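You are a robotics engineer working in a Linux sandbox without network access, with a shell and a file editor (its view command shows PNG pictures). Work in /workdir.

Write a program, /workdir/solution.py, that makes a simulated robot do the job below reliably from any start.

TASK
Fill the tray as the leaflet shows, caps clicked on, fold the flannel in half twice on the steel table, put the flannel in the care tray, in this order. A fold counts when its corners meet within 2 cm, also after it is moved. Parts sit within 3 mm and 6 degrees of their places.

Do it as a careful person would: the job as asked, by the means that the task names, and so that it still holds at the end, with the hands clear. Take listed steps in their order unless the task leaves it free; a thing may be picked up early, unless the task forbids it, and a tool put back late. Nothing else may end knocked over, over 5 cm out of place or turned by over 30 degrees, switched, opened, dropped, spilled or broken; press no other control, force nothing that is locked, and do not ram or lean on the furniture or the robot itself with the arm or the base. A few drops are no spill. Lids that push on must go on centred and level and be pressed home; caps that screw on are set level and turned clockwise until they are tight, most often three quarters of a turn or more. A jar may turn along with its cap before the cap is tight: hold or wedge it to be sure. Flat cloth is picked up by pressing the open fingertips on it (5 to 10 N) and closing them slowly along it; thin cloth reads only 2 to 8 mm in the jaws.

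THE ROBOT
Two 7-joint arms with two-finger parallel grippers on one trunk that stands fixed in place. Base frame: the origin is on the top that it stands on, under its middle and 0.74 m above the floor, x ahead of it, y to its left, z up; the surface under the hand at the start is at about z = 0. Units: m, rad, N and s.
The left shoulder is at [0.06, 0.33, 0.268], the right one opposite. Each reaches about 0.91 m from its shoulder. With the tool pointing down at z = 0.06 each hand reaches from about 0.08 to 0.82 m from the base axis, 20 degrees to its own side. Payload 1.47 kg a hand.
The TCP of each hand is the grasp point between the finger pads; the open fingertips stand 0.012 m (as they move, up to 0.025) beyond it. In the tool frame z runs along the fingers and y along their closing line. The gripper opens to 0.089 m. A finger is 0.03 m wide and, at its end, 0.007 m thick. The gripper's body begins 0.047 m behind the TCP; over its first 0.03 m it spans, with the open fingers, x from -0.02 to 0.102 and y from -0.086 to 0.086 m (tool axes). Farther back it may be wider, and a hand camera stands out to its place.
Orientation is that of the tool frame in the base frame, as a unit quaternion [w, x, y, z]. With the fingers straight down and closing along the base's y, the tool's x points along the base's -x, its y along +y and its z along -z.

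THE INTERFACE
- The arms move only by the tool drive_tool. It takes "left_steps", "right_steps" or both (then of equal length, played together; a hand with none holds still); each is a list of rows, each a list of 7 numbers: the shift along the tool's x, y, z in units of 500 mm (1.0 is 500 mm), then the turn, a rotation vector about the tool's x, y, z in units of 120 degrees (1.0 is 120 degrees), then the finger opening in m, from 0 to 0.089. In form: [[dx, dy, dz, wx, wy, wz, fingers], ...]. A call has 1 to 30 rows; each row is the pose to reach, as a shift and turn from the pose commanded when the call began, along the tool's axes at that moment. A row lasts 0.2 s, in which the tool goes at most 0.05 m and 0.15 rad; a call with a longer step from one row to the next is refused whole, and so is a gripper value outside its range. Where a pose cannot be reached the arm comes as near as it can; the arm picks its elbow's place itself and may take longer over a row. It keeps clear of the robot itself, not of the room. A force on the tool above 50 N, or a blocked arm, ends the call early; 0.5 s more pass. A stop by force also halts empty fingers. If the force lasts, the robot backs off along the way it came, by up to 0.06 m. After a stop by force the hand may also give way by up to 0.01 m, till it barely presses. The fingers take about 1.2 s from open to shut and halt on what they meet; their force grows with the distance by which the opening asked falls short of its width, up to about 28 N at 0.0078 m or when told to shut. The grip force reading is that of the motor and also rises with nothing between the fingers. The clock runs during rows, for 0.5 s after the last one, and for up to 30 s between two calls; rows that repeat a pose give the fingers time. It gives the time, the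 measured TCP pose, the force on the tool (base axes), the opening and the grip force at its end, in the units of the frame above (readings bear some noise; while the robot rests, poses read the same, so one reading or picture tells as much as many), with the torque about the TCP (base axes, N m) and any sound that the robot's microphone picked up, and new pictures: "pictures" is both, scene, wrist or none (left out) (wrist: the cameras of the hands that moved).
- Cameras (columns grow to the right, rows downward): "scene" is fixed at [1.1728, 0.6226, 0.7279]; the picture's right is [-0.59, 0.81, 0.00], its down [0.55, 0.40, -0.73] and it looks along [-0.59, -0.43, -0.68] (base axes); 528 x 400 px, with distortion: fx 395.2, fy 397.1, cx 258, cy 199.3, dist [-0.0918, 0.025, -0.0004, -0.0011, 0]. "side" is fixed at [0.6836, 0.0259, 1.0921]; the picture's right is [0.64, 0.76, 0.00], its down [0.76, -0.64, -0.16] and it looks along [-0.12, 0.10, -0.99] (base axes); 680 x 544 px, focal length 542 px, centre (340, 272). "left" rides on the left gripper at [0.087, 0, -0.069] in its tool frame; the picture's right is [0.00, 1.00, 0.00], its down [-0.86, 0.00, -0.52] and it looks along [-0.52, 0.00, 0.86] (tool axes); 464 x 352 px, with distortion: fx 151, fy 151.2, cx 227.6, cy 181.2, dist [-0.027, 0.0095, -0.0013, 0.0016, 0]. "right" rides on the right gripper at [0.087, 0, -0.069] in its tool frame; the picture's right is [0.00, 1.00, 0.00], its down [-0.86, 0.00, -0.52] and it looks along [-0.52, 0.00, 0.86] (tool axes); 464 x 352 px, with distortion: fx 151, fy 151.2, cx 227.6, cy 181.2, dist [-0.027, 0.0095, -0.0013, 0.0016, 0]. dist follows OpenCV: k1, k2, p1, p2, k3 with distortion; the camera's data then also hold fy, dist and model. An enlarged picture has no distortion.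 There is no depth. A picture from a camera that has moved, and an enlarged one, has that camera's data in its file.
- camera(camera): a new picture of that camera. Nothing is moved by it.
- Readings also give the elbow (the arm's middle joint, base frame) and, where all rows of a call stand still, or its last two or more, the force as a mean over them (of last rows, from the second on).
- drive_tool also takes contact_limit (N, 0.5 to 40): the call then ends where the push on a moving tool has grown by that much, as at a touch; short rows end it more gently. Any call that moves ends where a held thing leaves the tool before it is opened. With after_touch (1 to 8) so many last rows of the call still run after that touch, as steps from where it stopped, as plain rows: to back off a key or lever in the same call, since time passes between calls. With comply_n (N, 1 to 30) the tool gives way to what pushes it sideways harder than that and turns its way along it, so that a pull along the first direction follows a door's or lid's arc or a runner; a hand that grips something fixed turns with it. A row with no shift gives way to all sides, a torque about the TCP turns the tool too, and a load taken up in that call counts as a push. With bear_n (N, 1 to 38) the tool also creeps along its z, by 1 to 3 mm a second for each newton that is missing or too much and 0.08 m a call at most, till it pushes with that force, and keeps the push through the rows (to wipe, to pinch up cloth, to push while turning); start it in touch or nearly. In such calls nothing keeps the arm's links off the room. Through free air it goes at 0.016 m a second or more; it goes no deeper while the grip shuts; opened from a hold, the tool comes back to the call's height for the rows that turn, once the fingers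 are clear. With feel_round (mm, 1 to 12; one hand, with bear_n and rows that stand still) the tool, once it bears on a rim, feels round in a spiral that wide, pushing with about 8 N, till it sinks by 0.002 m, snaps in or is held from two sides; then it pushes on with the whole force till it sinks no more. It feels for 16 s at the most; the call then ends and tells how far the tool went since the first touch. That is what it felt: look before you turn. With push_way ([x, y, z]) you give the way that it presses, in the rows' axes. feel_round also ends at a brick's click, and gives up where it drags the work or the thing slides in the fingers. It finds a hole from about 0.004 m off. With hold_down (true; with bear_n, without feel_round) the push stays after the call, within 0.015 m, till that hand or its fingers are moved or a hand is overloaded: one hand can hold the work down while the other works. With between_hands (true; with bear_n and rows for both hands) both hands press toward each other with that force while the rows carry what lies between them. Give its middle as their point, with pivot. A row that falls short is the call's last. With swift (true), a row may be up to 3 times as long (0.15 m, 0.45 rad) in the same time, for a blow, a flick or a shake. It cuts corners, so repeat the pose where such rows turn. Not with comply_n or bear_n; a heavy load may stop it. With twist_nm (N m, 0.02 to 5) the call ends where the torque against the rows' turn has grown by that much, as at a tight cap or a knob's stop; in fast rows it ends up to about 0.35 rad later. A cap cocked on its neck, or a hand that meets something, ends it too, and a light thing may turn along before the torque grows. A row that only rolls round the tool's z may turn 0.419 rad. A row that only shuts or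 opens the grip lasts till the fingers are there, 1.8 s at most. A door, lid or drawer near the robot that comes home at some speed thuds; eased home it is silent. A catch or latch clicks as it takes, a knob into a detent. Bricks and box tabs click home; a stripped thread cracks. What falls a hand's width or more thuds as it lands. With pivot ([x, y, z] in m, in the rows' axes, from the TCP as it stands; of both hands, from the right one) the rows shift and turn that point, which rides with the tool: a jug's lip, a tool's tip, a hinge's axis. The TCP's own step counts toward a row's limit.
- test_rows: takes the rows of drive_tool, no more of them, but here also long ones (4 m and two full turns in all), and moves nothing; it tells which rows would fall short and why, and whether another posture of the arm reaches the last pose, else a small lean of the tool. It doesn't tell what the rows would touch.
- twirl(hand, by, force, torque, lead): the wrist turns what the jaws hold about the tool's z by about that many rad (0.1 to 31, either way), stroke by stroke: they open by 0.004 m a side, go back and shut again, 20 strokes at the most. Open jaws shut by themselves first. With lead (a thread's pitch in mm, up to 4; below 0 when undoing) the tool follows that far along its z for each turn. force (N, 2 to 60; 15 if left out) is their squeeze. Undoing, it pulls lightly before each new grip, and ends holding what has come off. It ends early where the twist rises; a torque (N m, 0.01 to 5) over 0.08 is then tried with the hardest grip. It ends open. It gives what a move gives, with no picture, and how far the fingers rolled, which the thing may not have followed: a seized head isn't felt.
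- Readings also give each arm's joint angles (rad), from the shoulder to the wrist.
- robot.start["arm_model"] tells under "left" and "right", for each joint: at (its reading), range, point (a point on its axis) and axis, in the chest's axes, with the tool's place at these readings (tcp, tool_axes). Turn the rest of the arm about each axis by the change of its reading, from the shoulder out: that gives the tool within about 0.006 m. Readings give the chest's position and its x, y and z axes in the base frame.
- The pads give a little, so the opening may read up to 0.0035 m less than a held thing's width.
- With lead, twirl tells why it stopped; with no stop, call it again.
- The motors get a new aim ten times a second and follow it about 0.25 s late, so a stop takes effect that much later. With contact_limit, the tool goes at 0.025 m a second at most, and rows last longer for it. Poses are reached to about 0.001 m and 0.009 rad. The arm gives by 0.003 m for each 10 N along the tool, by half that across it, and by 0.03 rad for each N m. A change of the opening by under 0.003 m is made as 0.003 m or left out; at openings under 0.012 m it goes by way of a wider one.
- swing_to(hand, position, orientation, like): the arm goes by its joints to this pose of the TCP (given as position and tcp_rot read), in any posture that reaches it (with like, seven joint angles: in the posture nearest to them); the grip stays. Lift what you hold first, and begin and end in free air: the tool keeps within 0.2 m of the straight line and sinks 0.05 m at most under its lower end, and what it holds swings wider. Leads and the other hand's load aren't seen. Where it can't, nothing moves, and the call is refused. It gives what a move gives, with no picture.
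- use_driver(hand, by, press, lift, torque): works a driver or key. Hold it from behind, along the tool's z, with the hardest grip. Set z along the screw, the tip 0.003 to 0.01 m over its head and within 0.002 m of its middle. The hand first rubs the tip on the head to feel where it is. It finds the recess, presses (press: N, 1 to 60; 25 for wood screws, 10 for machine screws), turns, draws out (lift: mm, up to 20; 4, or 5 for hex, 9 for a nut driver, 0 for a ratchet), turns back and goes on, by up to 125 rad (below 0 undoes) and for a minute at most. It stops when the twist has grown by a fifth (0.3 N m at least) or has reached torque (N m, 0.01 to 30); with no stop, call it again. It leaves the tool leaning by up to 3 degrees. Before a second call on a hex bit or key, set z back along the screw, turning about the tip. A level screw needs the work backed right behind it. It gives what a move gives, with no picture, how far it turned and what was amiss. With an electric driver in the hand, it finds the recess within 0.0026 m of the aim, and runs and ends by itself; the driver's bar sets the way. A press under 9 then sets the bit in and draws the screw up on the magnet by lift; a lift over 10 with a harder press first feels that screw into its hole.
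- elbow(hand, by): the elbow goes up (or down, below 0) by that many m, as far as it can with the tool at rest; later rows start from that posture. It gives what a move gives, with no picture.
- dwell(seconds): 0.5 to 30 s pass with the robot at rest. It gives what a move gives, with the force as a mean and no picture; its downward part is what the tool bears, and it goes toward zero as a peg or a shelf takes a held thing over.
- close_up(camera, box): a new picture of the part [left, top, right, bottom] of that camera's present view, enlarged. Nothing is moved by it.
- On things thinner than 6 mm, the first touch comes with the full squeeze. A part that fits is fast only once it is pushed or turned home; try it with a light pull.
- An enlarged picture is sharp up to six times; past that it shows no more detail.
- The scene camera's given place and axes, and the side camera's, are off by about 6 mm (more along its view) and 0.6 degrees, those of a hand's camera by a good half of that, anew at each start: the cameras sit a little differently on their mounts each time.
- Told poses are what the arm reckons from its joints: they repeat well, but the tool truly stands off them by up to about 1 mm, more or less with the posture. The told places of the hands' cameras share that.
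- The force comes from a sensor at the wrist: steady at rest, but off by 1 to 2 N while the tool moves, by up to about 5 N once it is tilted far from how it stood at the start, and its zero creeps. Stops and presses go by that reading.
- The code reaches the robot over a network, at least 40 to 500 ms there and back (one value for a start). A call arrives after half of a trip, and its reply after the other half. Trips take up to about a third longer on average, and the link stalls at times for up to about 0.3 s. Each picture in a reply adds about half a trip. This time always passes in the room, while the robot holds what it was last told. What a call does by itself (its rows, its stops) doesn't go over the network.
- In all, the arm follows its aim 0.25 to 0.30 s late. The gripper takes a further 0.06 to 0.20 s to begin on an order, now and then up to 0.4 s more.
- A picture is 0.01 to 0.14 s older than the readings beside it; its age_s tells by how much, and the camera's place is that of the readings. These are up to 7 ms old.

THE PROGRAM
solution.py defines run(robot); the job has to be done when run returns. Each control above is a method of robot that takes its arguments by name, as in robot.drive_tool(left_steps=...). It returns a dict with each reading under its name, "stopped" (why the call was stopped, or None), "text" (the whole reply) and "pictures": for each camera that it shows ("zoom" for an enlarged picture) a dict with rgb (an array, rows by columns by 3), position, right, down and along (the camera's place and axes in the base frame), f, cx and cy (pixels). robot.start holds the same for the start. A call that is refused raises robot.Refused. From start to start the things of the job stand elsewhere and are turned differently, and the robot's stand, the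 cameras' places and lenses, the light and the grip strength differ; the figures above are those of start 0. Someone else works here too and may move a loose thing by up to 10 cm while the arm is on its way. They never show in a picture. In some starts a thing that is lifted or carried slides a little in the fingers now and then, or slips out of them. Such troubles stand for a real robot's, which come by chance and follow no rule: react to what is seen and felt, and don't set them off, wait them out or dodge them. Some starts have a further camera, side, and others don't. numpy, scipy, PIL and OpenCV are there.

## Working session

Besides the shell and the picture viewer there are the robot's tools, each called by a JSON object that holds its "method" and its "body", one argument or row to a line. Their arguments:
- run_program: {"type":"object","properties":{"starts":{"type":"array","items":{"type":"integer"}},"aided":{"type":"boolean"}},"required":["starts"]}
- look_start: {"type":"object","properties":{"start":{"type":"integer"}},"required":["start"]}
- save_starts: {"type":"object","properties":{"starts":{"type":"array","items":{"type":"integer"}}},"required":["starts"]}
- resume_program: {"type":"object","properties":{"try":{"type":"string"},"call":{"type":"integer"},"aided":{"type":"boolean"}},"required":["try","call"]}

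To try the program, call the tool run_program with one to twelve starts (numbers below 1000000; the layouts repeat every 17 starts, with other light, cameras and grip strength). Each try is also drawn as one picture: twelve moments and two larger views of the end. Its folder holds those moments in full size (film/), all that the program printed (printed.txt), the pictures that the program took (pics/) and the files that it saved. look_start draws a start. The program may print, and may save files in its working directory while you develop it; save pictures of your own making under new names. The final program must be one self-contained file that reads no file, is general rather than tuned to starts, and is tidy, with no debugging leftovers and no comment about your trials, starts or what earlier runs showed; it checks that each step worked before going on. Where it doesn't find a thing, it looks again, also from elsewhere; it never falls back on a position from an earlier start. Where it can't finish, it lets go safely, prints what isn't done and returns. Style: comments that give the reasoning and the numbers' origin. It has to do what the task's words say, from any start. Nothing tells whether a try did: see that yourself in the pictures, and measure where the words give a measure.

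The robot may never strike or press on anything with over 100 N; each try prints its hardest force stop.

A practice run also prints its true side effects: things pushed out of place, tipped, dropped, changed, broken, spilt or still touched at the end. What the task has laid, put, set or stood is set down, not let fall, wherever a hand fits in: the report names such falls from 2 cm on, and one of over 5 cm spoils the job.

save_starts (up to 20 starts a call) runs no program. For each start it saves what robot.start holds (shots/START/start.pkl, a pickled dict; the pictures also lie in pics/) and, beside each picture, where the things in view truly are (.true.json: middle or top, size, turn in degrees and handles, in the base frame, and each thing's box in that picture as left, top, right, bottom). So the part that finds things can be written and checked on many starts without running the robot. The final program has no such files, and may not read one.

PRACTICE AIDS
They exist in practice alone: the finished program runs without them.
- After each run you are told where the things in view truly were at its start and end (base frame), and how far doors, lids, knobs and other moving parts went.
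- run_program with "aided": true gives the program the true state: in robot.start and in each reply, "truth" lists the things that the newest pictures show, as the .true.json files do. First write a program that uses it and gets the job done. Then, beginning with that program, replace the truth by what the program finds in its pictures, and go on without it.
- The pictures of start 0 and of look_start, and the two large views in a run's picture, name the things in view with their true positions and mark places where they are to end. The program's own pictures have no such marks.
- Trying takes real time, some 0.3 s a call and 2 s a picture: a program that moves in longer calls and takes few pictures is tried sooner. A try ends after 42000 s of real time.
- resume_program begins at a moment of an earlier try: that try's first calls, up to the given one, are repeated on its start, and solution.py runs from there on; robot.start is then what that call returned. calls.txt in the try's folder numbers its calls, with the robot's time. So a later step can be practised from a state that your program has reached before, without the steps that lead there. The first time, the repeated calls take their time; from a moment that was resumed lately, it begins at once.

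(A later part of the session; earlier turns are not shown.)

```bash
cd /workdir; ls; ls w; wc -l solution.py w/src/*; cat w/x8.py
```

```text
pics
runs
shots
solution.py
start0
w
ac.py
ac2.py
arm.py
b6.sh
build.py
cam.py
ce.py
cl0.py
cl1.py
col.py
cv.py
d11.py
dat.py
dev.py
dry.py
dryx.py
e1.py
e2.py
e3.py
e4.py
e5.py
e6.py
ed.py
f2.py
fake.py
fk.sh
fl.sh
h1.py
h2.py
h3.py
hb.py
heaps.py
hv.py
keys.py
lg.sh
lib0.py
m1.png
m2.png
mkkeys.py
ml.py
mont.py
mt.py
opt.py
plan.py
post.py
post2.py
ring.py
seq.py
so.py
sol_026.py.txt
sq.sh
sqv.py
src
src_018
src_019
src_023
src_024
src_025
src_026
st.py
stv.py
sub.py
t1.py
t10.py
t11.py
t2.py
t3.py
t4.py
t5.py
t6.py
t7.py
t8.py
t9.py
tr.py
tv.py
un.py
v1.py
vs.py
x0.py
x1.py
x2.py
x3.py
x4.py
x5.py
x6.py
x7.py
x8.py
xk.py
  2275 solution.py
   139 w/src/a_head.py
   142 w/src/b_arms.py
   209 w/src/c_view.py
   202 w/src/d_things.py
   146 w/src/d_tscene.py
    94 w/src/e_pilot.py
   165 w/src/e_scout.py
   399 w/src/f_tray.py
   120 w/src/g_shape.py
   496 w/src/h_flannel.py
    29 w/src/z_run.py
  4416 total
CAP=650
def xkey(robot): f=robot.start['pictures']['scene']['f']+1e3*robot.start['left_position'][0]; return list(XK).index(min(XK,key=lambda s:abs(XK[s]-f)))
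def jog(f,sh,depth,name):
    a=f.arms; c=sh.corners(f.scene.table.yaw); out=unit(c[0]+c[3]-c[1]-c[2]); aside=across(out)
    near=sh.points[np.linalg.norm(sh.points-c[0],axis=1)<.04]; k=(near@out).max()*out+(near@aside).max()*aside
    for d,e in ((aside,out),(out,aside)):
        yaw=nearest_turn(heading(d),azimuth('left',k),np.pi); P=lambda x,z:level(k+(x+PAD)*d-.013*e,z,yaw,.006)
        g=f.gap({'left':[P(.006,.027),P(-depth,.027)]})
        if g<-.003: log('no room',g); continue
        log('MOVE',name+('s' if d is aside else 'o'))
        f.pilot.travel('left',P(.006,.035),.09); a.move({'left':[P(.006,.02)]},.003,contact_limit=3); z=a.position('left')[2]+.0012
        a.move({'left':[P(.006,z),P(-depth,z),P(-depth,z),P(.006,z)]},.004); a.move({'left':[P(.006,.09)]},.03)
        shot(f,'jog',[*k,0],.12); log(' RES',name,gaps(f),'z',round(z,4))
def setup(robot):
    i=xkey(robot); off=np.array([(10,-10),(-10,10),(12,0),(0,12),(0,-12),(-12,0)][i%6])/1e3; log('VAR',i,off)
    Filler.fill=lambda s:None; X=dict(first=True,mirror=i%3>0); _stow=Folder.stow; _ps=Folder.plan_stow; _arc=Folder.arc; _rdy=Folder.is_ready; _ff=Folder.first_fold; _st=Folder.is_stowed
    def ps(f,*a):
        f.scene.placed=list(PARTS)
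        try: return _ps(f,*a)
        finally: f.scene.placed=[]
    def arc(f,p,l,z,*a):
        if X['first'] and z>.02: ah=-l.inward; l.spot=l.spot+off[0]*ah+off[1]*across(ah)
        return _arc(f,p,l,z,*a)
    def ready(f,sh,n):
        if n==0 and X['mirror'] and _rdy(f,sh,0):
            X['mirror']=False; c=sh.corners(f.scene.table.yaw); f.tried=[c[[0,1]],c[[1,2]],c[[0,3]]]; return False
        return sh.area<.35*.09 if n==2 and X['first'] else _rdy(f,sh,n)
    def stow(f,sh):
        if X['first']:
            jog(f,sh,.011,'J1'); sh=f.look(2); jog(f,sh,.018,'J2'); sh=f.look(2)
        log('MOVE','S'); return _stow(f,sh)
    def stowed(f,sh):
        log('stowed',_st(f,sh)); first,X['first']=X['first'],False
        return not first
    Folder.stow=stow; Folder.plan_stow=ps; Folder.arc=arc; Folder.is_ready=ready; Folder.is_stowed=stowed
```

{"method": "run_program", "body": {
  "starts": [699,709,712,716,726,729,733,743,746,750,760,763],
  "aided": true
}}

```text
start 699: the program ran to its end; ended at 656 s after 304 calls; force stops 0; side effects: ck flannel is still touched; picture: runs/027_start699/film.png
truly, at the start (base frame, m): antiseptic spray bottle middle [0.715, 0.514, 0.042], turned 46.0 degrees; mouth drops bottle middle [0.543, 0.5, 0.036], turned 46.0 degrees; wound gel jar middle [0.57, 0.446, 0.026], turned 104.0 degrees; wound powder shaker middle [0.834, 0.405, 0.033], turned 36.0 degrees; swab tube middle [0.625, 0.37, 0.038], turned 36.0 degrees; orange cap middle [0.676, 0.386, 0.013], turned 70.0 degrees; blue cap middle [0.726, 0.344, 0.012], turned -106.0 degrees; white cap middle [0.639, 0.123, 0.008], turned 57.0 degrees; yellow cap middle [0.578, 0.025, 0.009], turned 6.0 degrees; red cap middle [0.716,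 0.232, 0.01], turned -109.0 degrees; flannel middle [0.32, -0.075, 0.019], its own corners [[0.244, -0.137, 0.003], [0.302, -0.046, 0.003], [0.379, 0.071, 0.032], [0.381, -0.187, 0.003]], 38% lying open; steel table top [0.322, 0.244, 0.0], turned 45.0 degrees; care tray inside top [0.448, 0.21, 0.004], turned 144.0 degrees; leaflet middle [0.369, 0.562, 0.133], turned 46.0 degrees; care tray middle [0.464, 0.232, 0.017], turned 144.0 degrees
truly, at the end (base frame, m): antiseptic spray bottle middle [0.715, 0.514, 0.042], turned 46.0 degrees; mouth drops bottle middle [0.543, 0.5, 0.036], turned 46.0 degrees; wound gel jar middle [0.57, 0.446, 0.026], turned 104.0 degrees; wound powder shaker middle [0.834, 0.405, 0.033], turned 36.0 degrees; swab tube middle [0.625, 0.37, 0.038], turned 36.0 degrees; orange cap middle [0.676, 0.386, 0.013], turned 70.0 degrees; blue cap middle [0.726, 0.344, 0.012], turned -106.0 degrees; white cap middle [0.639, 0.123, 0.008], turned 57.0 degrees; yellow cap middle [0.578, 0.025, 0.009], turned 6.0 degrees; red cap middle [0.716, 0.232, 0.01], turned -109.0 degrees; flannel middle [0.333, -0.073, 0.005], its own corners [[0.379, 0.121, 0.003], [0.452, -0.021, 0.01], [0.28, -0.234, 0.042], [0.141, -0.045, 0.003]], 78% lying open; steel table top [0.322, 0.244, 0.0], turned 45.0 degrees; care tray inside top [0.448, 0.21, 0.004], turned 144.0 degrees; care tray middle [0.464, 0.232, 0.017], turned 144.0 degrees
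Stopped: time cap.  Not done: placing the orange bottle, placing the blue bottle, placing the white bottle, placing the yellow bottle, placing the red
CRASH ll
    if self.now['t']>CAP: raise RuntimeError('time cap')
                          ^^^^^^^^^^^^^^^^^^^^^^^^^^^^^^
RuntimeError: time cap

start 709: the program ran to its end; ended at 654 s after 269 calls; force stops 0; side effects: ck flannel is still touched; picture: runs/027_start709/film.png
truly, at the start (base frame, m): antiseptic spray bottle middle [0.662, 0.192, 0.042], turned -55.0 degrees; mouth drops bottle middle [0.783, 0.526, 0.036], turned 175.0 degrees; wound gel jar middle [0.746, 0.248, 0.026], turned 41.0 degrees; wound powder shaker middle [0.703, 0.496, 0.033], turned 51.0 degrees; swab tube middle [0.742, 0.44, 0.038], turned 66.0 degrees; orange cap middle [0.712, 0.401, 0.013], turned -41.0 degrees; blue cap middle [0.79, 0.328, 0.012], turned -38.0 degrees; white cap middle [0.649, 0.118, 0.008], turned -142.0 degrees; yellow cap middle [0.485, 0.128, 0.009], turned -78.0 degrees; red cap middle [0.575, 0.119, 0.01], turned -66.0 degrees; flannel middle [0.323, -0.04, 0.018], its own corners [[0.292, -0.132, 0.003], [0.296, -0.014, 0.003], [0.292, 0.108, 0.003], [0.432, -0.098, 0.003]], 37% lying open; steel table top [0.322, 0.244, 0.0], turned 45.0 degrees; care tray inside top [0.513, 0.336, 0.004], turned 45.0 degrees; leaflet middle [0.323, 0.49, 0.133], turned 41.0 degrees; care tray middle [0.532, 0.316, 0.017], turned 45.0 degrees
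truly, at the end (base frame, m): antiseptic spray bottle middle [0.662, 0.192, 0.042], turned -55.0 degrees; mouth drops bottle middle [0.783, 0.526, 0.036], turned 175.0 degrees; wound gel jar middle [0.746, 0.248, 0.026], turned 41.0 degrees; wound powder shaker middle [0.703, 0.496, 0.033], turned 51.0 degrees; swab tube middle [0.742, 0.44, 0.038], turned 66.0 degrees; orange cap middle [0.712, 0.401, 0.013], turned -41.0 degrees; blue cap middle [0.79, 0.328, 0.012], turned -38.0 degrees; white cap middle [0.649, 0.118, 0.008], turned -142.0 degrees; yellow cap middle [0.485, 0.128, 0.009], turned -78.0 degrees; red cap middle [0.575, 0.119, 0.01], turned -66.0 degrees; flannel middle [0.264, 0.06, 0.007], its own corners [[0.421, 0.079, 0.003], [0.187, -0.088, 0.003], [0.186, -0.065, 0.013], [0.412, 0.118, 0.006]], 50% lying open; steel table top [0.322, 0.244, 0.0], turned 45.0 degrees; care tray inside top [0.513, 0.336, 0.004], turned 45.0 degrees
Setback with the flannel: stopped in row 3 (right hand): the held thing left the tool; the commanded pose is now the measured one
Stopped: time cap.  Not done: placing the orange bottle, placing the blue bottle, placing the white bottle, placing the yellow bottle, placing the red
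CRASH ll
    if self.now['t']>CAP: raise RuntimeError('time cap')
                          ^^^^^^^^^^^^^^^^^^^^^^^^^^^^^^
RuntimeError: time cap

start 712: the program ran to its end; ended at 653 s after 301 calls; force stops 0; side effects: none; picture: runs/027_start712/film.png
truly, at the start (base frame, m): antiseptic spray bottle middle [0.691, 0.483, 0.042], turned -80.0 degrees; mouth drops bottle middle [0.48, 0.486, 0.036], turned 65.0 degrees; wound gel jar middle [0.743, 0.545, 0.026], turned -175.0 degrees; wound powder shaker middle [0.602, 0.493, 0.033], turned -94.0 degrees; swab tube middle [0.662, 0.353, 0.038], turned 160.0 degrees; orange cap middle [0.757, 0.33, 0.013], turned 4.0 degrees; blue cap middle [0.691, 0.191, 0.012], turned -132.0 degrees; white cap middle [0.548, 0.018, 0.008], turned -9.0 degrees; yellow cap middle [0.608, 0.07, 0.009], turned 92.0 degrees; red cap middle [0.649, 0.128, 0.01], turned -67.0 degrees; flannel middle [0.243, -0.001, 0.017], its own corners [[0.22, -0.106, 0.003], [0.211, 0.021, 0.003], [0.193, 0.143, 0.003], [0.383, -0.012, 0.003]], 40% lying open; steel table top [0.322, 0.244, 0.0], turned 45.0 degrees; care tray inside top [0.436, 0.267, 0.004], turned 52.0 degrees; leaflet middle [0.3, 0.528, 0.133], turned 52.0 degrees; care tray middle [0.458, 0.25, 0.017], turned 52.0 degrees
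truly, at the end (base frame, m): antiseptic spray bottle middle [0.691, 0.483, 0.042], turned -80.0 degrees; mouth drops bottle middle [0.48, 0.486, 0.036], turned 65.0 degrees; wound gel jar middle [0.743, 0.545, 0.026], turned -175.0 degrees; wound powder shaker middle [0.602, 0.493, 0.033], turned -94.0 degrees; swab tube middle [0.662, 0.353, 0.038], turned 160.0 degrees; orange cap middle [0.757, 0.33, 0.013], turned 4.0 degrees; blue cap middle [0.691, 0.191, 0.012], turned -132.0 degrees; white cap middle [0.548, 0.018, 0.008], turned -9.0 degrees; yellow cap middle [0.608, 0.07, 0.009], turned 92.0 degrees; red cap middle [0.649, 0.128, 0.01], turned -67.0 degrees; flannel middle [0.357, -0.065, 0.006], its own corners [[0.444, 0.098, 0.021], [0.184, -0.016, 0.008], [0.268, -0.236, 0.003], [0.402, 0.027, 0.003]], 69% lying open; steel table top [0.322, 0.244, 0.0], turned 45.0 degrees; care tray inside top [0.436, 0.267, 0.004], turned 52.0 degrees; care tray middle [0.458, 0.25, 0.017], turned 52.0 degrees
Stopped: time cap.  Not done: placing the orange bottle, placing the blue bottle, placing the white bottle, placing the yellow bottle, placing the red
CRASH ll
    if self.now['t']>CAP: raise RuntimeError('time cap')
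                          ^^^^^^^^^^^^^^^^^^^^^^^^^^^^^^
RuntimeError: time cap

start 716: the program ran to its end; ended at 379 s after 163 calls; force stops 0; side effects: none; picture: runs/027_start716/film.png
truly, at the start (base frame, m): antiseptic spray bottle middle [0.715, 0.514, 0.042], turned 46.0 degrees; mouth drops bottle middle [0.543, 0.5, 0.036], turned 46.0 degrees; wound gel jar middle [0.57, 0.446, 0.026], turned 104.0 degrees; wound powder shaker middle [0.834, 0.405, 0.033], turned 36.0 degrees; swab tube middle [0.625, 0.37, 0.038], turned 36.0 degrees; orange cap middle [0.676, 0.386, 0.013], turned 70.0 degrees; blue cap middle [0.726, 0.344, 0.012], turned -106.0 degrees; white cap middle [0.639, 0.123, 0.008], turned 57.0 degrees; yellow cap middle [0.578, 0.025, 0.009], turned 6.0 degrees; red cap middle [0.716, 0.232, 0.01], turned -109.0 degrees; flannel middle [0.32, -0.075, 0.019], its own corners [[0.244, -0.137, 0.003], [0.302, -0.046, 0.003], [0.379, 0.071, 0.032], [0.381, -0.187, 0.003]], 38% lying open; steel table top [0.322, 0.244, 0.0], turned 45.0 degrees; care tray inside top [0.448, 0.21, 0.004], turned 144.0 degrees; leaflet middle [0.369, 0.562, 0.133], turned 46.0 degrees; care tray middle [0.464, 0.232, 0.017], turned 144.0 degrees
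truly, at the end (base frame, m): antiseptic spray bottle middle [0.715, 0.514, 0.042], turned 46.0 degrees; mouth drops bottle middle [0.543, 0.5, 0.036], turned 46.0 degrees; wound gel jar middle [0.57, 0.446, 0.026], turned 104.0 degrees; wound powder shaker middle [0.834, 0.405, 0.033], turned 36.0 degrees; swab tube middle [0.625, 0.37, 0.038], turned 36.0 degrees; orange cap middle [0.676, 0.386, 0.013], turned 70.0 degrees; blue cap middle [0.726, 0.344, 0.012], turned -106.0 degrees; white cap middle [0.639, 0.123, 0.008], turned 57.0 degrees; yellow cap middle [0.578, 0.025, 0.009], turned 6.0 degrees; red cap middle [0.716, 0.232, 0.01], turned -109.0 degrees; flannel middle [0.453, 0.212, 0.018], its own corners [[0.461, 0.121, 0.011], [0.47, 0.114, 0.015], [0.471, 0.118, 0.023], [0.457, 0.125, 0.007]], 26% lying open; steel table top [0.322, 0.244, 0.0], turned 45.0 degrees; care tray inside top [0.448, 0.21, 0.004], turned 144.0 degrees; care tray middle [0.464, 0.232, 0.017], turned 144.0 degrees; leaflet middle [0.369, 0.562, 0.133], turned 46.0 degrees
Setback with the flannel: stopped in row 2 (left hand): the held thing left the tool; the commanded pose is now the measured one
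Done: the tray is filled and the folded flannel lies in it.

start 726: the program ran to its end; ended at 573 s after 280 calls; force stops 0; side effects: none; picture: runs/027_start726/film.png
truly, at the start (base frame, m): antiseptic spray bottle middle [0.662, 0.192, 0.042], turned -55.0 degrees; mouth drops bottle middle [0.783, 0.526, 0.036], turned 175.0 degrees; wound gel jar middle [0.746, 0.248, 0.026], turned 41.0 degrees; wound powder shaker middle [0.703, 0.496, 0.033], turned 51.0 degrees; swab tube middle [0.742, 0.44, 0.038], turned 66.0 degrees; orange cap middle [0.712, 0.401, 0.013], turned -41.0 degrees; blue cap middle [0.79, 0.328, 0.012], turned -38.0 degrees; white cap middle [0.649, 0.118, 0.008], turned -142.0 degrees; yellow cap middle [0.485, 0.128, 0.009], turned -78.0 degrees; red cap middle [0.575, 0.119, 0.01], turned -66.0 degrees; flannel middle [0.323, -0.04, 0.018], its own corners [[0.292, -0.132, 0.003], [0.296, -0.014, 0.003], [0.292, 0.108, 0.003], [0.432, -0.098, 0.003]], 37% lying open; steel table top [0.322, 0.244, 0.0], turned 45.0 degrees; care tray inside top [0.513, 0.336, 0.004], turned 45.0 degrees; leaflet middle [0.323, 0.49, 0.133], turned 41.0 degrees; care tray middle [0.532, 0.316, 0.017], turned 45.0 degrees
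truly, at the end (base frame, m): antiseptic spray bottle middle [0.662, 0.192, 0.042], turned -55.0 degrees; mouth drops bottle middle [0.783, 0.526, 0.036], turned 175.0 degrees; wound gel jar middle [0.746, 0.248, 0.026], turned 41.0 degrees; wound powder shaker middle [0.703, 0.496, 0.033], turned 51.0 degrees; swab tube middle [0.742, 0.44, 0.038], turned 66.0 degrees; orange cap middle [0.712, 0.401, 0.013], turned -41.0 degrees; blue cap middle [0.79, 0.328, 0.012], turned -38.0 degrees; white cap middle [0.649, 0.118, 0.008], turned -142.0 degrees; yellow cap middle [0.503, 0.13, 0.009], turned -56.0 degrees; red cap middle [0.575, 0.119, 0.01], turned -66.0 degrees; flannel middle [0.515, 0.348, 0.017], its own corners [[0.507, 0.25, 0.019], [0.519, 0.249, 0.028], [0.508, 0.255, 0.007], [0.516, 0.251, 0.011]], 26% lying open; steel table top [0.322, 0.244, 0.0], turned 45.0 degrees; care tray inside top [0.513, 0.336, 0.004], turned 45.0 degrees; leaflet middle [0.323, 0.49, 0.133], turned 41.0 degrees; care tray middle [0.532, 0.316, 0.017], turned 45.0 degrees
Done: the tray is filled and the folded flannel lies in it.

start 729: the program ran to its end; ended at 651 s after 306 calls; force stops 0; side effects: none; picture: runs/027_start729/film.png
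truly, at the start (base frame, m): antiseptic spray bottle middle [0.691, 0.483, 0.042], turned -80.0 degrees; mouth drops bottle middle [0.48, 0.486, 0.036], turned 65.0 degrees; wound gel jar middle [0.743, 0.545, 0.026], turned -175.0 degrees; wound powder shaker middle [0.602, 0.493, 0.033], turned -94.0 degrees; swab tube middle [0.662, 0.353, 0.038], turned 160.0 degrees; orange cap middle [0.757, 0.33, 0.013], turned 4.0 degrees; blue cap middle [0.691, 0.191, 0.012], turned -132.0 degrees; white cap middle [0.548, 0.018, 0.008], turned -9.0 degrees; yellow cap middle [0.608, 0.07, 0.009], turned 92.0 degrees; red cap middle [0.649, 0.128, 0.01], turned -67.0 degrees; flannel middle [0.243, -0.001, 0.017], its own corners [[0.22, -0.106, 0.003], [0.211, 0.021, 0.003], [0.193, 0.143, 0.003], [0.383, -0.012, 0.003]], 40% lying open; steel table top [0.322, 0.244, 0.0], turned 45.0 degrees; care tray inside top [0.436, 0.267, 0.004], turned 52.0 degrees; leaflet middle [0.3, 0.528, 0.133], turned 52.0 degrees; care tray middle [0.458, 0.25, 0.017], turned 52.0 degrees
truly, at the end (base frame, m): antiseptic spray bottle middle [0.691, 0.483, 0.042], turned -80.0 degrees; mouth drops bottle middle [0.48, 0.486, 0.036], turned 65.0 degrees; wound gel jar middle [0.743, 0.545, 0.026], turned -175.0 degrees; wound powder shaker middle [0.602, 0.493, 0.033], turned -94.0 degrees; swab tube middle [0.662, 0.353, 0.038], turned 160.0 degrees; orange cap middle [0.757, 0.33, 0.013], turned 4.0 degrees; blue cap middle [0.691, 0.191, 0.012], turned -132.0 degrees; white cap middle [0.548, 0.018, 0.008], turned -9.0 degrees; yellow cap middle [0.608, 0.07, 0.009], turned 92.0 degrees; red cap middle [0.649, 0.128, 0.01], turned -67.0 degrees; flannel middle [0.286, -0.166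, 0.012], its own corners [[0.297, -0.257, 0.029], [0.289, -0.264, 0.003], [0.293, -0.264, 0.008], [0.283, -0.267, 0.015]], 26% lying open; steel table top [0.322, 0.244, 0.0], turned 45.0 degrees; care tray inside top [0.436, 0.267, 0.004], turned 52.0 degrees
Setback with the flannel: stopped in row 3 (right hand): the held thing left the tool; the commanded pose is now the measured one
Stopped: time cap.  Not done: placing the orange bottle, placing the blue bottle, placing the white bottle, placing the yellow bottle, placing the red
CRASH ll
    if self.now['t']>CAP: raise RuntimeError('time cap')
                          ^^^^^^^^^^^^^^^^^^^^^^^^^^^^^^
RuntimeError: time cap

start 733: the program ran to its end; ended at 357 s after 166 calls; force stops 0; side effects: none; picture: runs/027_start733/film.png
truly, at the start (base frame, m): antiseptic spray bottle middle [0.715, 0.514, 0.042], turned 46.0 degrees; mouth drops bottle middle [0.543, 0.5, 0.036], turned 46.0 degrees; wound gel jar middle [0.57, 0.446, 0.026], turned 104.0 degrees; wound powder shaker middle [0.834, 0.405, 0.033], turned 36.0 degrees; swab tube middle [0.625, 0.37, 0.038], turned 36.0 degrees; orange cap middle [0.676, 0.386, 0.013], turned 70.0 degrees; blue cap middle [0.726, 0.344, 0.012], turned -106.0 degrees; white cap middle [0.639, 0.123, 0.008], turned 57.0 degrees; yellow cap middle [0.578, 0.025, 0.009], turned 6.0 degrees; red cap middle [0.716, 0.232, 0.01], turned -109.0 degrees; flannel middle [0.32, -0.075, 0.019], its own corners [[0.244, -0.137, 0.003], [0.302, -0.046, 0.003], [0.379, 0.071, 0.032], [0.381, -0.187, 0.003]], 38% lying open; steel table top [0.322, 0.244, 0.0], turned 45.0 degrees; care tray inside top [0.448, 0.21, 0.004], turned 144.0 degrees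; leaflet middle [0.369, 0.562, 0.133], turned 46.0 degrees; care tray middle [0.464, 0.232, 0.017], turned 144.0 degrees
truly, at the end (base frame, m): antiseptic spray bottle middle [0.715, 0.514, 0.042], turned 46.0 degrees; mouth drops bottle middle [0.543, 0.5, 0.036], turned 46.0 degrees; wound gel jar middle [0.57, 0.446, 0.026], turned 104.0 degrees; wound powder shaker middle [0.834, 0.405, 0.033], turned 36.0 degrees; swab tube middle [0.625, 0.37, 0.038], turned 36.0 degrees; orange cap middle [0.676, 0.386, 0.013], turned 70.0 degrees; blue cap middle [0.726, 0.344, 0.012], turned -106.0 degrees; white cap middle [0.639, 0.123, 0.008], turned 57.0 degrees; yellow cap middle [0.578, 0.025, 0.009], turned 6.0 degrees; red cap middle [0.716, 0.232, 0.01], turned -109.0 degrees; flannel middle [0.189, 0.069, 0.026], its own corners [[0.219, 0.091, 0.003], [0.276, 0.051, 0.003], [0.273, 0.054, 0.008], [0.215, 0.062, 0.003]], 20% lying open; steel table top [0.322, 0.244, 0.0], turned 45.0 degrees; care tray inside top [0.448, 0.21, 0.004], turned 144.0 degrees; care tray middle [0.464, 0.232, 0.017], turned 144.0 degrees
Setback with the flannel: stopped in row 17 (left hand): the held thing left the tool; the commanded pose is now the measured one
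Done: the tray is filled and the folded flannel lies in it.

start 743: the program ran to its end; ended at 652 s after 297 calls; force stops 0; side effects: ck flannel is still touched; picture: runs/027_start743/film.png
truly, at the start (base frame, m): antiseptic spray bottle middle [0.662, 0.192, 0.042], turned -55.0 degrees; mouth drops bottle middle [0.783, 0.526, 0.036], turned 175.0 degrees; wound gel jar middle [0.746, 0.248, 0.026], turned 41.0 degrees; wound powder shaker middle [0.703, 0.496, 0.033], turned 51.0 degrees; swab tube middle [0.742, 0.44, 0.038], turned 66.0 degrees; orange cap middle [0.712, 0.401, 0.013], turned -41.0 degrees; blue cap middle [0.79, 0.328, 0.012], turned -38.0 degrees; white cap middle [0.649, 0.118, 0.008], turned -142.0 degrees; yellow cap middle [0.485, 0.128, 0.009], turned -78.0 degrees; red cap middle [0.575, 0.119, 0.01], turned -66.0 degrees; flannel middle [0.323, -0.04, 0.018], its own corners [[0.292, -0.132, 0.003], [0.296, -0.014, 0.003], [0.292, 0.108, 0.003], [0.432, -0.098, 0.003]], 37% lying open; steel table top [0.322, 0.244, 0.0], turned 45.0 degrees; care tray inside top [0.513, 0.336, 0.004], turned 45.0 degrees; leaflet middle [0.323, 0.49, 0.133], turned 41.0 degrees; care tray middle [0.532, 0.316, 0.017], turned 45.0 degrees
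truly, at the end (base frame, m): antiseptic spray bottle middle [0.662, 0.192, 0.042], turned -55.0 degrees; mouth drops bottle middle [0.783, 0.526, 0.036], turned 175.0 degrees; wound gel jar middle [0.746, 0.248, 0.026], turned 41.0 degrees; wound powder shaker middle [0.703, 0.496, 0.033], turned 51.0 degrees; swab tube middle [0.742, 0.44, 0.038], turned 66.0 degrees; orange cap middle [0.712, 0.401, 0.013], turned -41.0 degrees; blue cap middle [0.79, 0.328, 0.012], turned -38.0 degrees; white cap middle [0.649, 0.118, 0.008], turned -142.0 degrees; yellow cap middle [0.485, 0.128, 0.009], turned -78.0 degrees; red cap middle [0.575, 0.119, 0.01], turned -66.0 degrees; flannel middle [0.293, 0.056, 0.009], its own corners [[0.152, -0.011, 0.019], [0.397, -0.055, 0.004], [0.375, 0.189, 0.037], [0.395, 0.0, 0.014]], 50% lying open; steel table top [0.322, 0.244, 0.0], turned 45.0 degrees; care tray inside top [0.513, 0.336, 0.004], turned 45.0 degrees; care tray middle [0.532, 0.316, 0.017], turned 45.0 degrees; leaflet middle [0.323, 0.49, 0.133], turned 41.0 degrees
Stopped: time cap.  Not done: placing the orange bottle, placing the blue bottle, placing the white bottle, placing the yellow bottle, placing the red
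CRASH ll
    if self.now['t']>CAP: raise RuntimeError('time cap')
                          ^^^^^^^^^^^^^^^^^^^^^^^^^^^^^^
RuntimeError: time cap

start 746: the program ran to its end; ended at 472 s after 203 calls; force stops 0; side effects: none; picture: runs/027_start746/film.png
truly, at the start (base frame, m): antiseptic spray bottle middle [0.691, 0.483, 0.042], turned -80.0 degrees; mouth drops bottle middle [0.48, 0.486, 0.036], turned 65.0 degrees; wound gel jar middle [0.743, 0.545, 0.026], turned -175.0 degrees; wound powder shaker middle [0.602, 0.493, 0.033], turned -94.0 degrees; swab tube middle [0.662, 0.353, 0.038], turned 160.0 degrees; orange cap middle [0.757, 0.33, 0.013], turned 4.0 degrees; blue cap middle [0.691, 0.191, 0.012], turned -132.0 degrees; white cap middle [0.548, 0.018, 0.008], turned -9.0 degrees; yellow cap middle [0.608, 0.07, 0.009], turned 92.0 degrees; red cap middle [0.649, 0.128, 0.01], turned -67.0 degrees; flannel middle [0.243, -0.001, 0.017], its own corners [[0.22, -0.106, 0.003], [0.211, 0.021, 0.003], [0.193, 0.143, 0.003], [0.383, -0.012, 0.003]], 40% lying open; steel table top [0.322, 0.244, 0.0], turned 45.0 degrees; care tray inside top [0.436, 0.267, 0.004], turned 52.0 degrees; leaflet middle [0.3, 0.528, 0.133], turned 52.0 degrees; care tray middle [0.458, 0.25, 0.017], turned 52.0 degrees
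truly, at the end (base frame, m): antiseptic spray bottle middle [0.691, 0.483, 0.042], turned -80.0 degrees; mouth drops bottle middle [0.48, 0.486, 0.036], turned 65.0 degrees; wound gel jar middle [0.743, 0.545, 0.026], turned -175.0 degrees; wound powder shaker middle [0.602, 0.493, 0.033], turned -94.0 degrees; swab tube middle [0.662, 0.353, 0.038], turned 160.0 degrees; orange cap middle [0.757, 0.33, 0.013], turned 4.0 degrees; blue cap middle [0.691, 0.191, 0.012], turned -132.0 degrees; white cap middle [0.548, 0.018, 0.008], turned -9.0 degrees; yellow cap middle [0.608, 0.07, 0.009], turned 92.0 degrees; red cap middle [0.649, 0.128, 0.01], turned -67.0 degrees; flannel middle [0.356, 0.166, 0.03], its own corners [[0.459, 0.209, 0.007], [0.446, 0.129, 0.028], [0.399, 0.094, 0.01], [0.443, 0.164, 0.027]], 30% lying open; steel table top [0.322, 0.244, 0.0], turned 45.0 degrees; care tray inside top [0.436, 0.267, 0.004], turned 52.0 degrees; care tray middle [0.458, 0.25, 0.017], turned 52.0 degrees; leaflet middle [0.3, 0.528, 0.133], turned 52.0 degrees
Setback with the flannel: stopped in row 12 (left hand): the held thing left the tool; the commanded pose is now the measured one
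Done: the tray is filled and the folded flannel lies in it.

start 750: the program ran to its end; ended at 322 s after 166 calls; force stops 0; side effects: none; picture: runs/027_start750/film.png
truly, at the start (base frame, m): antiseptic spray bottle middle [0.715, 0.514, 0.042], turned 46.0 degrees; mouth drops bottle middle [0.543, 0.5, 0.036], turned 46.0 degrees; wound gel jar middle [0.57, 0.446, 0.026], turned 104.0 degrees; wound powder shaker middle [0.834, 0.405, 0.033], turned 36.0 degrees; swab tube middle [0.625, 0.37, 0.038], turned 36.0 degrees; orange cap middle [0.676, 0.386, 0.013], turned 70.0 degrees; blue cap middle [0.726, 0.344, 0.012], turned -106.0 degrees; white cap middle [0.639, 0.123, 0.008], turned 57.0 degrees; yellow cap middle [0.578, 0.025, 0.009], turned 6.0 degrees; red cap middle [0.716, 0.232, 0.01], turned -109.0 degrees; flannel middle [0.32, -0.075, 0.019], its own corners [[0.244, -0.137, 0.003], [0.302, -0.046, 0.003], [0.379, 0.071, 0.032], [0.381, -0.187, 0.003]], 38% lying open; steel table top [0.322, 0.244, 0.0], turned 45.0 degrees; care tray inside top [0.448, 0.21, 0.004], turned 144.0 degrees; leaflet middle [0.369, 0.562, 0.133], turned 46.0 degrees; care tray middle [0.464, 0.232, 0.017], turned 144.0 degrees
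truly, at the end (base frame, m): antiseptic spray bottle middle [0.715, 0.514, 0.042], turned 46.0 degrees; mouth drops bottle middle [0.543, 0.5, 0.036], turned 46.0 degrees; wound gel jar middle [0.57, 0.446, 0.026], turned 104.0 degrees; wound powder shaker middle [0.834, 0.405, 0.033], turned 36.0 degrees; swab tube middle [0.625, 0.37, 0.038], turned 36.0 degrees; orange cap middle [0.676, 0.386, 0.013], turned 70.0 degrees; blue cap middle [0.726, 0.344, 0.012], turned -106.0 degrees; white cap middle [0.639, 0.123, 0.008], turned 57.0 degrees; yellow cap middle [0.578, 0.025, 0.009], turned 6.0 degrees; red cap middle [0.716, 0.232, 0.01], turned -109.0 degrees; flannel middle [0.232, 0.089, 0.021], its own corners [[0.266, 0.104, 0.003], [0.29, 0.075, 0.003], [0.36, 0.05, 0.003], [0.229, 0.049, 0.003]], 25% lying open; steel table top [0.322, 0.244, 0.0], turned 45.0 degrees; care tray inside top [0.448, 0.21, 0.004], turned 144.0 degrees; care tray middle [0.464, 0.232, 0.017], turned 144.0 degrees
Setback with the flannel: stopped in row 16 (left hand): the held thing left the tool; the commanded pose is now the measured one
Done: the tray is filled and the folded flannel lies in it.

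start 760: the program ran to its end; ended at 654 s after 298 calls; force stops 0; side effects: ck flannel is still touched; picture: runs/027_start760/film.png
truly, at the start (base frame, m): antiseptic spray bottle middle [0.662, 0.192, 0.042], turned -55.0 degrees; mouth drops bottle middle [0.783, 0.526, 0.036], turned 175.0 degrees; wound gel jar middle [0.746, 0.248, 0.026], turned 41.0 degrees; wound powder shaker middle [0.703, 0.496, 0.033], turned 51.0 degrees; swab tube middle [0.742, 0.44, 0.038], turned 66.0 degrees; orange cap middle [0.712, 0.401, 0.013], turned -41.0 degrees; blue cap middle [0.79, 0.328, 0.012], turned -38.0 degrees; white cap middle [0.649, 0.118, 0.008], turned -142.0 degrees; yellow cap middle [0.485, 0.128, 0.009], turned -78.0 degrees; red cap middle [0.575, 0.119, 0.01], turned -66.0 degrees; flannel middle [0.323, -0.04, 0.018], its own corners [[0.292, -0.132, 0.003], [0.296, -0.014, 0.003], [0.292, 0.108, 0.003], [0.432, -0.098, 0.003]], 37% lying open; steel table top [0.322, 0.244, 0.0], turned 45.0 degrees; care tray inside top [0.513, 0.336, 0.004], turned 45.0 degrees; leaflet middle [0.323, 0.49, 0.133], turned 41.0 degrees
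truly, at the end (base frame, m): antiseptic spray bottle middle [0.662, 0.192, 0.042], turned -55.0 degrees; mouth drops bottle middle [0.783, 0.526, 0.036], turned 175.0 degrees; wound gel jar middle [0.746, 0.248, 0.026], turned 41.0 degrees; wound powder shaker middle [0.703, 0.496, 0.033], turned 51.0 degrees; swab tube middle [0.742, 0.44, 0.038], turned 66.0 degrees; orange cap middle [0.712, 0.401, 0.013], turned -41.0 degrees; blue cap middle [0.79, 0.328, 0.012], turned -38.0 degrees; white cap middle [0.649, 0.118, 0.008], turned -142.0 degrees; yellow cap middle [0.485, 0.128, 0.009], turned -78.0 degrees; red cap middle [0.575, 0.119, 0.01], turned -66.0 degrees; flannel middle [0.515, 0.347, 0.02], its own corners [[0.523, 0.275, 0.061], [0.514, 0.261, 0.042], [0.503, 0.265, 0.014], [0.532, 0.271, 0.056]], 23% lying open; steel table top [0.322, 0.244, 0.0], turned 45.0 degrees; care tray inside top [0.513, 0.336, 0.004], turned 45.0 degrees; care tray middle [0.532, 0.316, 0.017], turned 45.0 degrees; leaflet middle [0.323, 0.49, 0.133], turned 41.0 degrees
Stopped: time cap.  Not done: placing the orange bottle, placing the blue bottle, placing the white bottle, placing the yellow bottle, placing the red
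CRASH ll
    if self.now['t']>CAP: raise RuntimeError('time cap')
                          ^^^^^^^^^^^^^^^^^^^^^^^^^^^^^^
RuntimeError: time cap

start 763: the program ran to its end; ended at 654 s after 284 calls; force stops 0; side effects: ck flannel is still touched; picture: runs/027_start763/film.png
truly, at the start (base frame, m): antiseptic spray bottle middle [0.691, 0.483, 0.042], turned -80.0 degrees; mouth drops bottle middle [0.48, 0.486, 0.036], turned 65.0 degrees; wound gel jar middle [0.743, 0.545, 0.026], turned -175.0 degrees; wound powder shaker middle [0.602, 0.493, 0.033], turned -94.0 degrees; swab tube middle [0.662, 0.353, 0.038], turned 160.0 degrees; orange cap middle [0.757, 0.33, 0.013], turned 4.0 degrees; blue cap middle [0.691, 0.191, 0.012], turned -132.0 degrees; white cap middle [0.548, 0.018, 0.008], turned -9.0 degrees; yellow cap middle [0.608, 0.07, 0.009], turned 92.0 degrees; red cap middle [0.649, 0.128, 0.01], turned -67.0 degrees; flannel middle [0.243, -0.001, 0.017], its own corners [[0.22, -0.106, 0.003], [0.211, 0.021, 0.003], [0.193, 0.143, 0.003], [0.383, -0.012, 0.003]], 40% lying open; steel table top [0.322, 0.244, 0.0], turned 45.0 degrees; care tray inside top [0.436, 0.267, 0.004], turned 52.0 degrees; leaflet middle [0.3, 0.528, 0.133], turned 52.0 degrees; care tray middle [0.458, 0.25, 0.017], turned 52.0 degrees
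truly, at the end (base frame, m): antiseptic spray bottle middle [0.691, 0.483, 0.042], turned -80.0 degrees; mouth drops bottle middle [0.48, 0.486, 0.036], turned 65.0 degrees; wound gel jar middle [0.743, 0.545, 0.026], turned -175.0 degrees; wound powder shaker middle [0.602, 0.493, 0.033], turned -94.0 degrees; swab tube middle [0.662, 0.353, 0.038], turned 160.0 degrees; orange cap middle [0.757, 0.33, 0.013], turned 4.0 degrees; blue cap middle [0.691, 0.191, 0.012], turned -132.0 degrees; white cap middle [0.548, 0.018, 0.008], turned -9.0 degrees; yellow cap middle [0.608, 0.07, 0.009], turned 92.0 degrees; red cap middle [0.649, 0.128, 0.01], turned -67.0 degrees; flannel middle [0.294, -0.019, 0.005], its own corners [[0.123, -0.028, 0.016], [0.294, 0.138, 0.013], [0.504, -0.009, 0.003], [0.296, -0.221, 0.003]], 93% lying open; steel table top [0.322, 0.244, 0.0], turned 45.0 degrees; care tray inside top [0.436, 0.267, 0.004], turned 52.0 degrees; care tray middle [0.458, 0.25, 0.017], turned 52.0 degrees; leaflet middle [0.3, 0.528, 0.133], turned 52.0 degrees
Stopped: time cap.  Not done: placing the orange bottle, placing the blue bottle, placing the white bottle, placing the yellow bottle, placing the red
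CRASH ll
    if self.now['t']>CAP: raise RuntimeError('time cap')
                          ^^^^^^^^^^^^^^^^^^^^^^^^^^^^^^
RuntimeError: time cap
```

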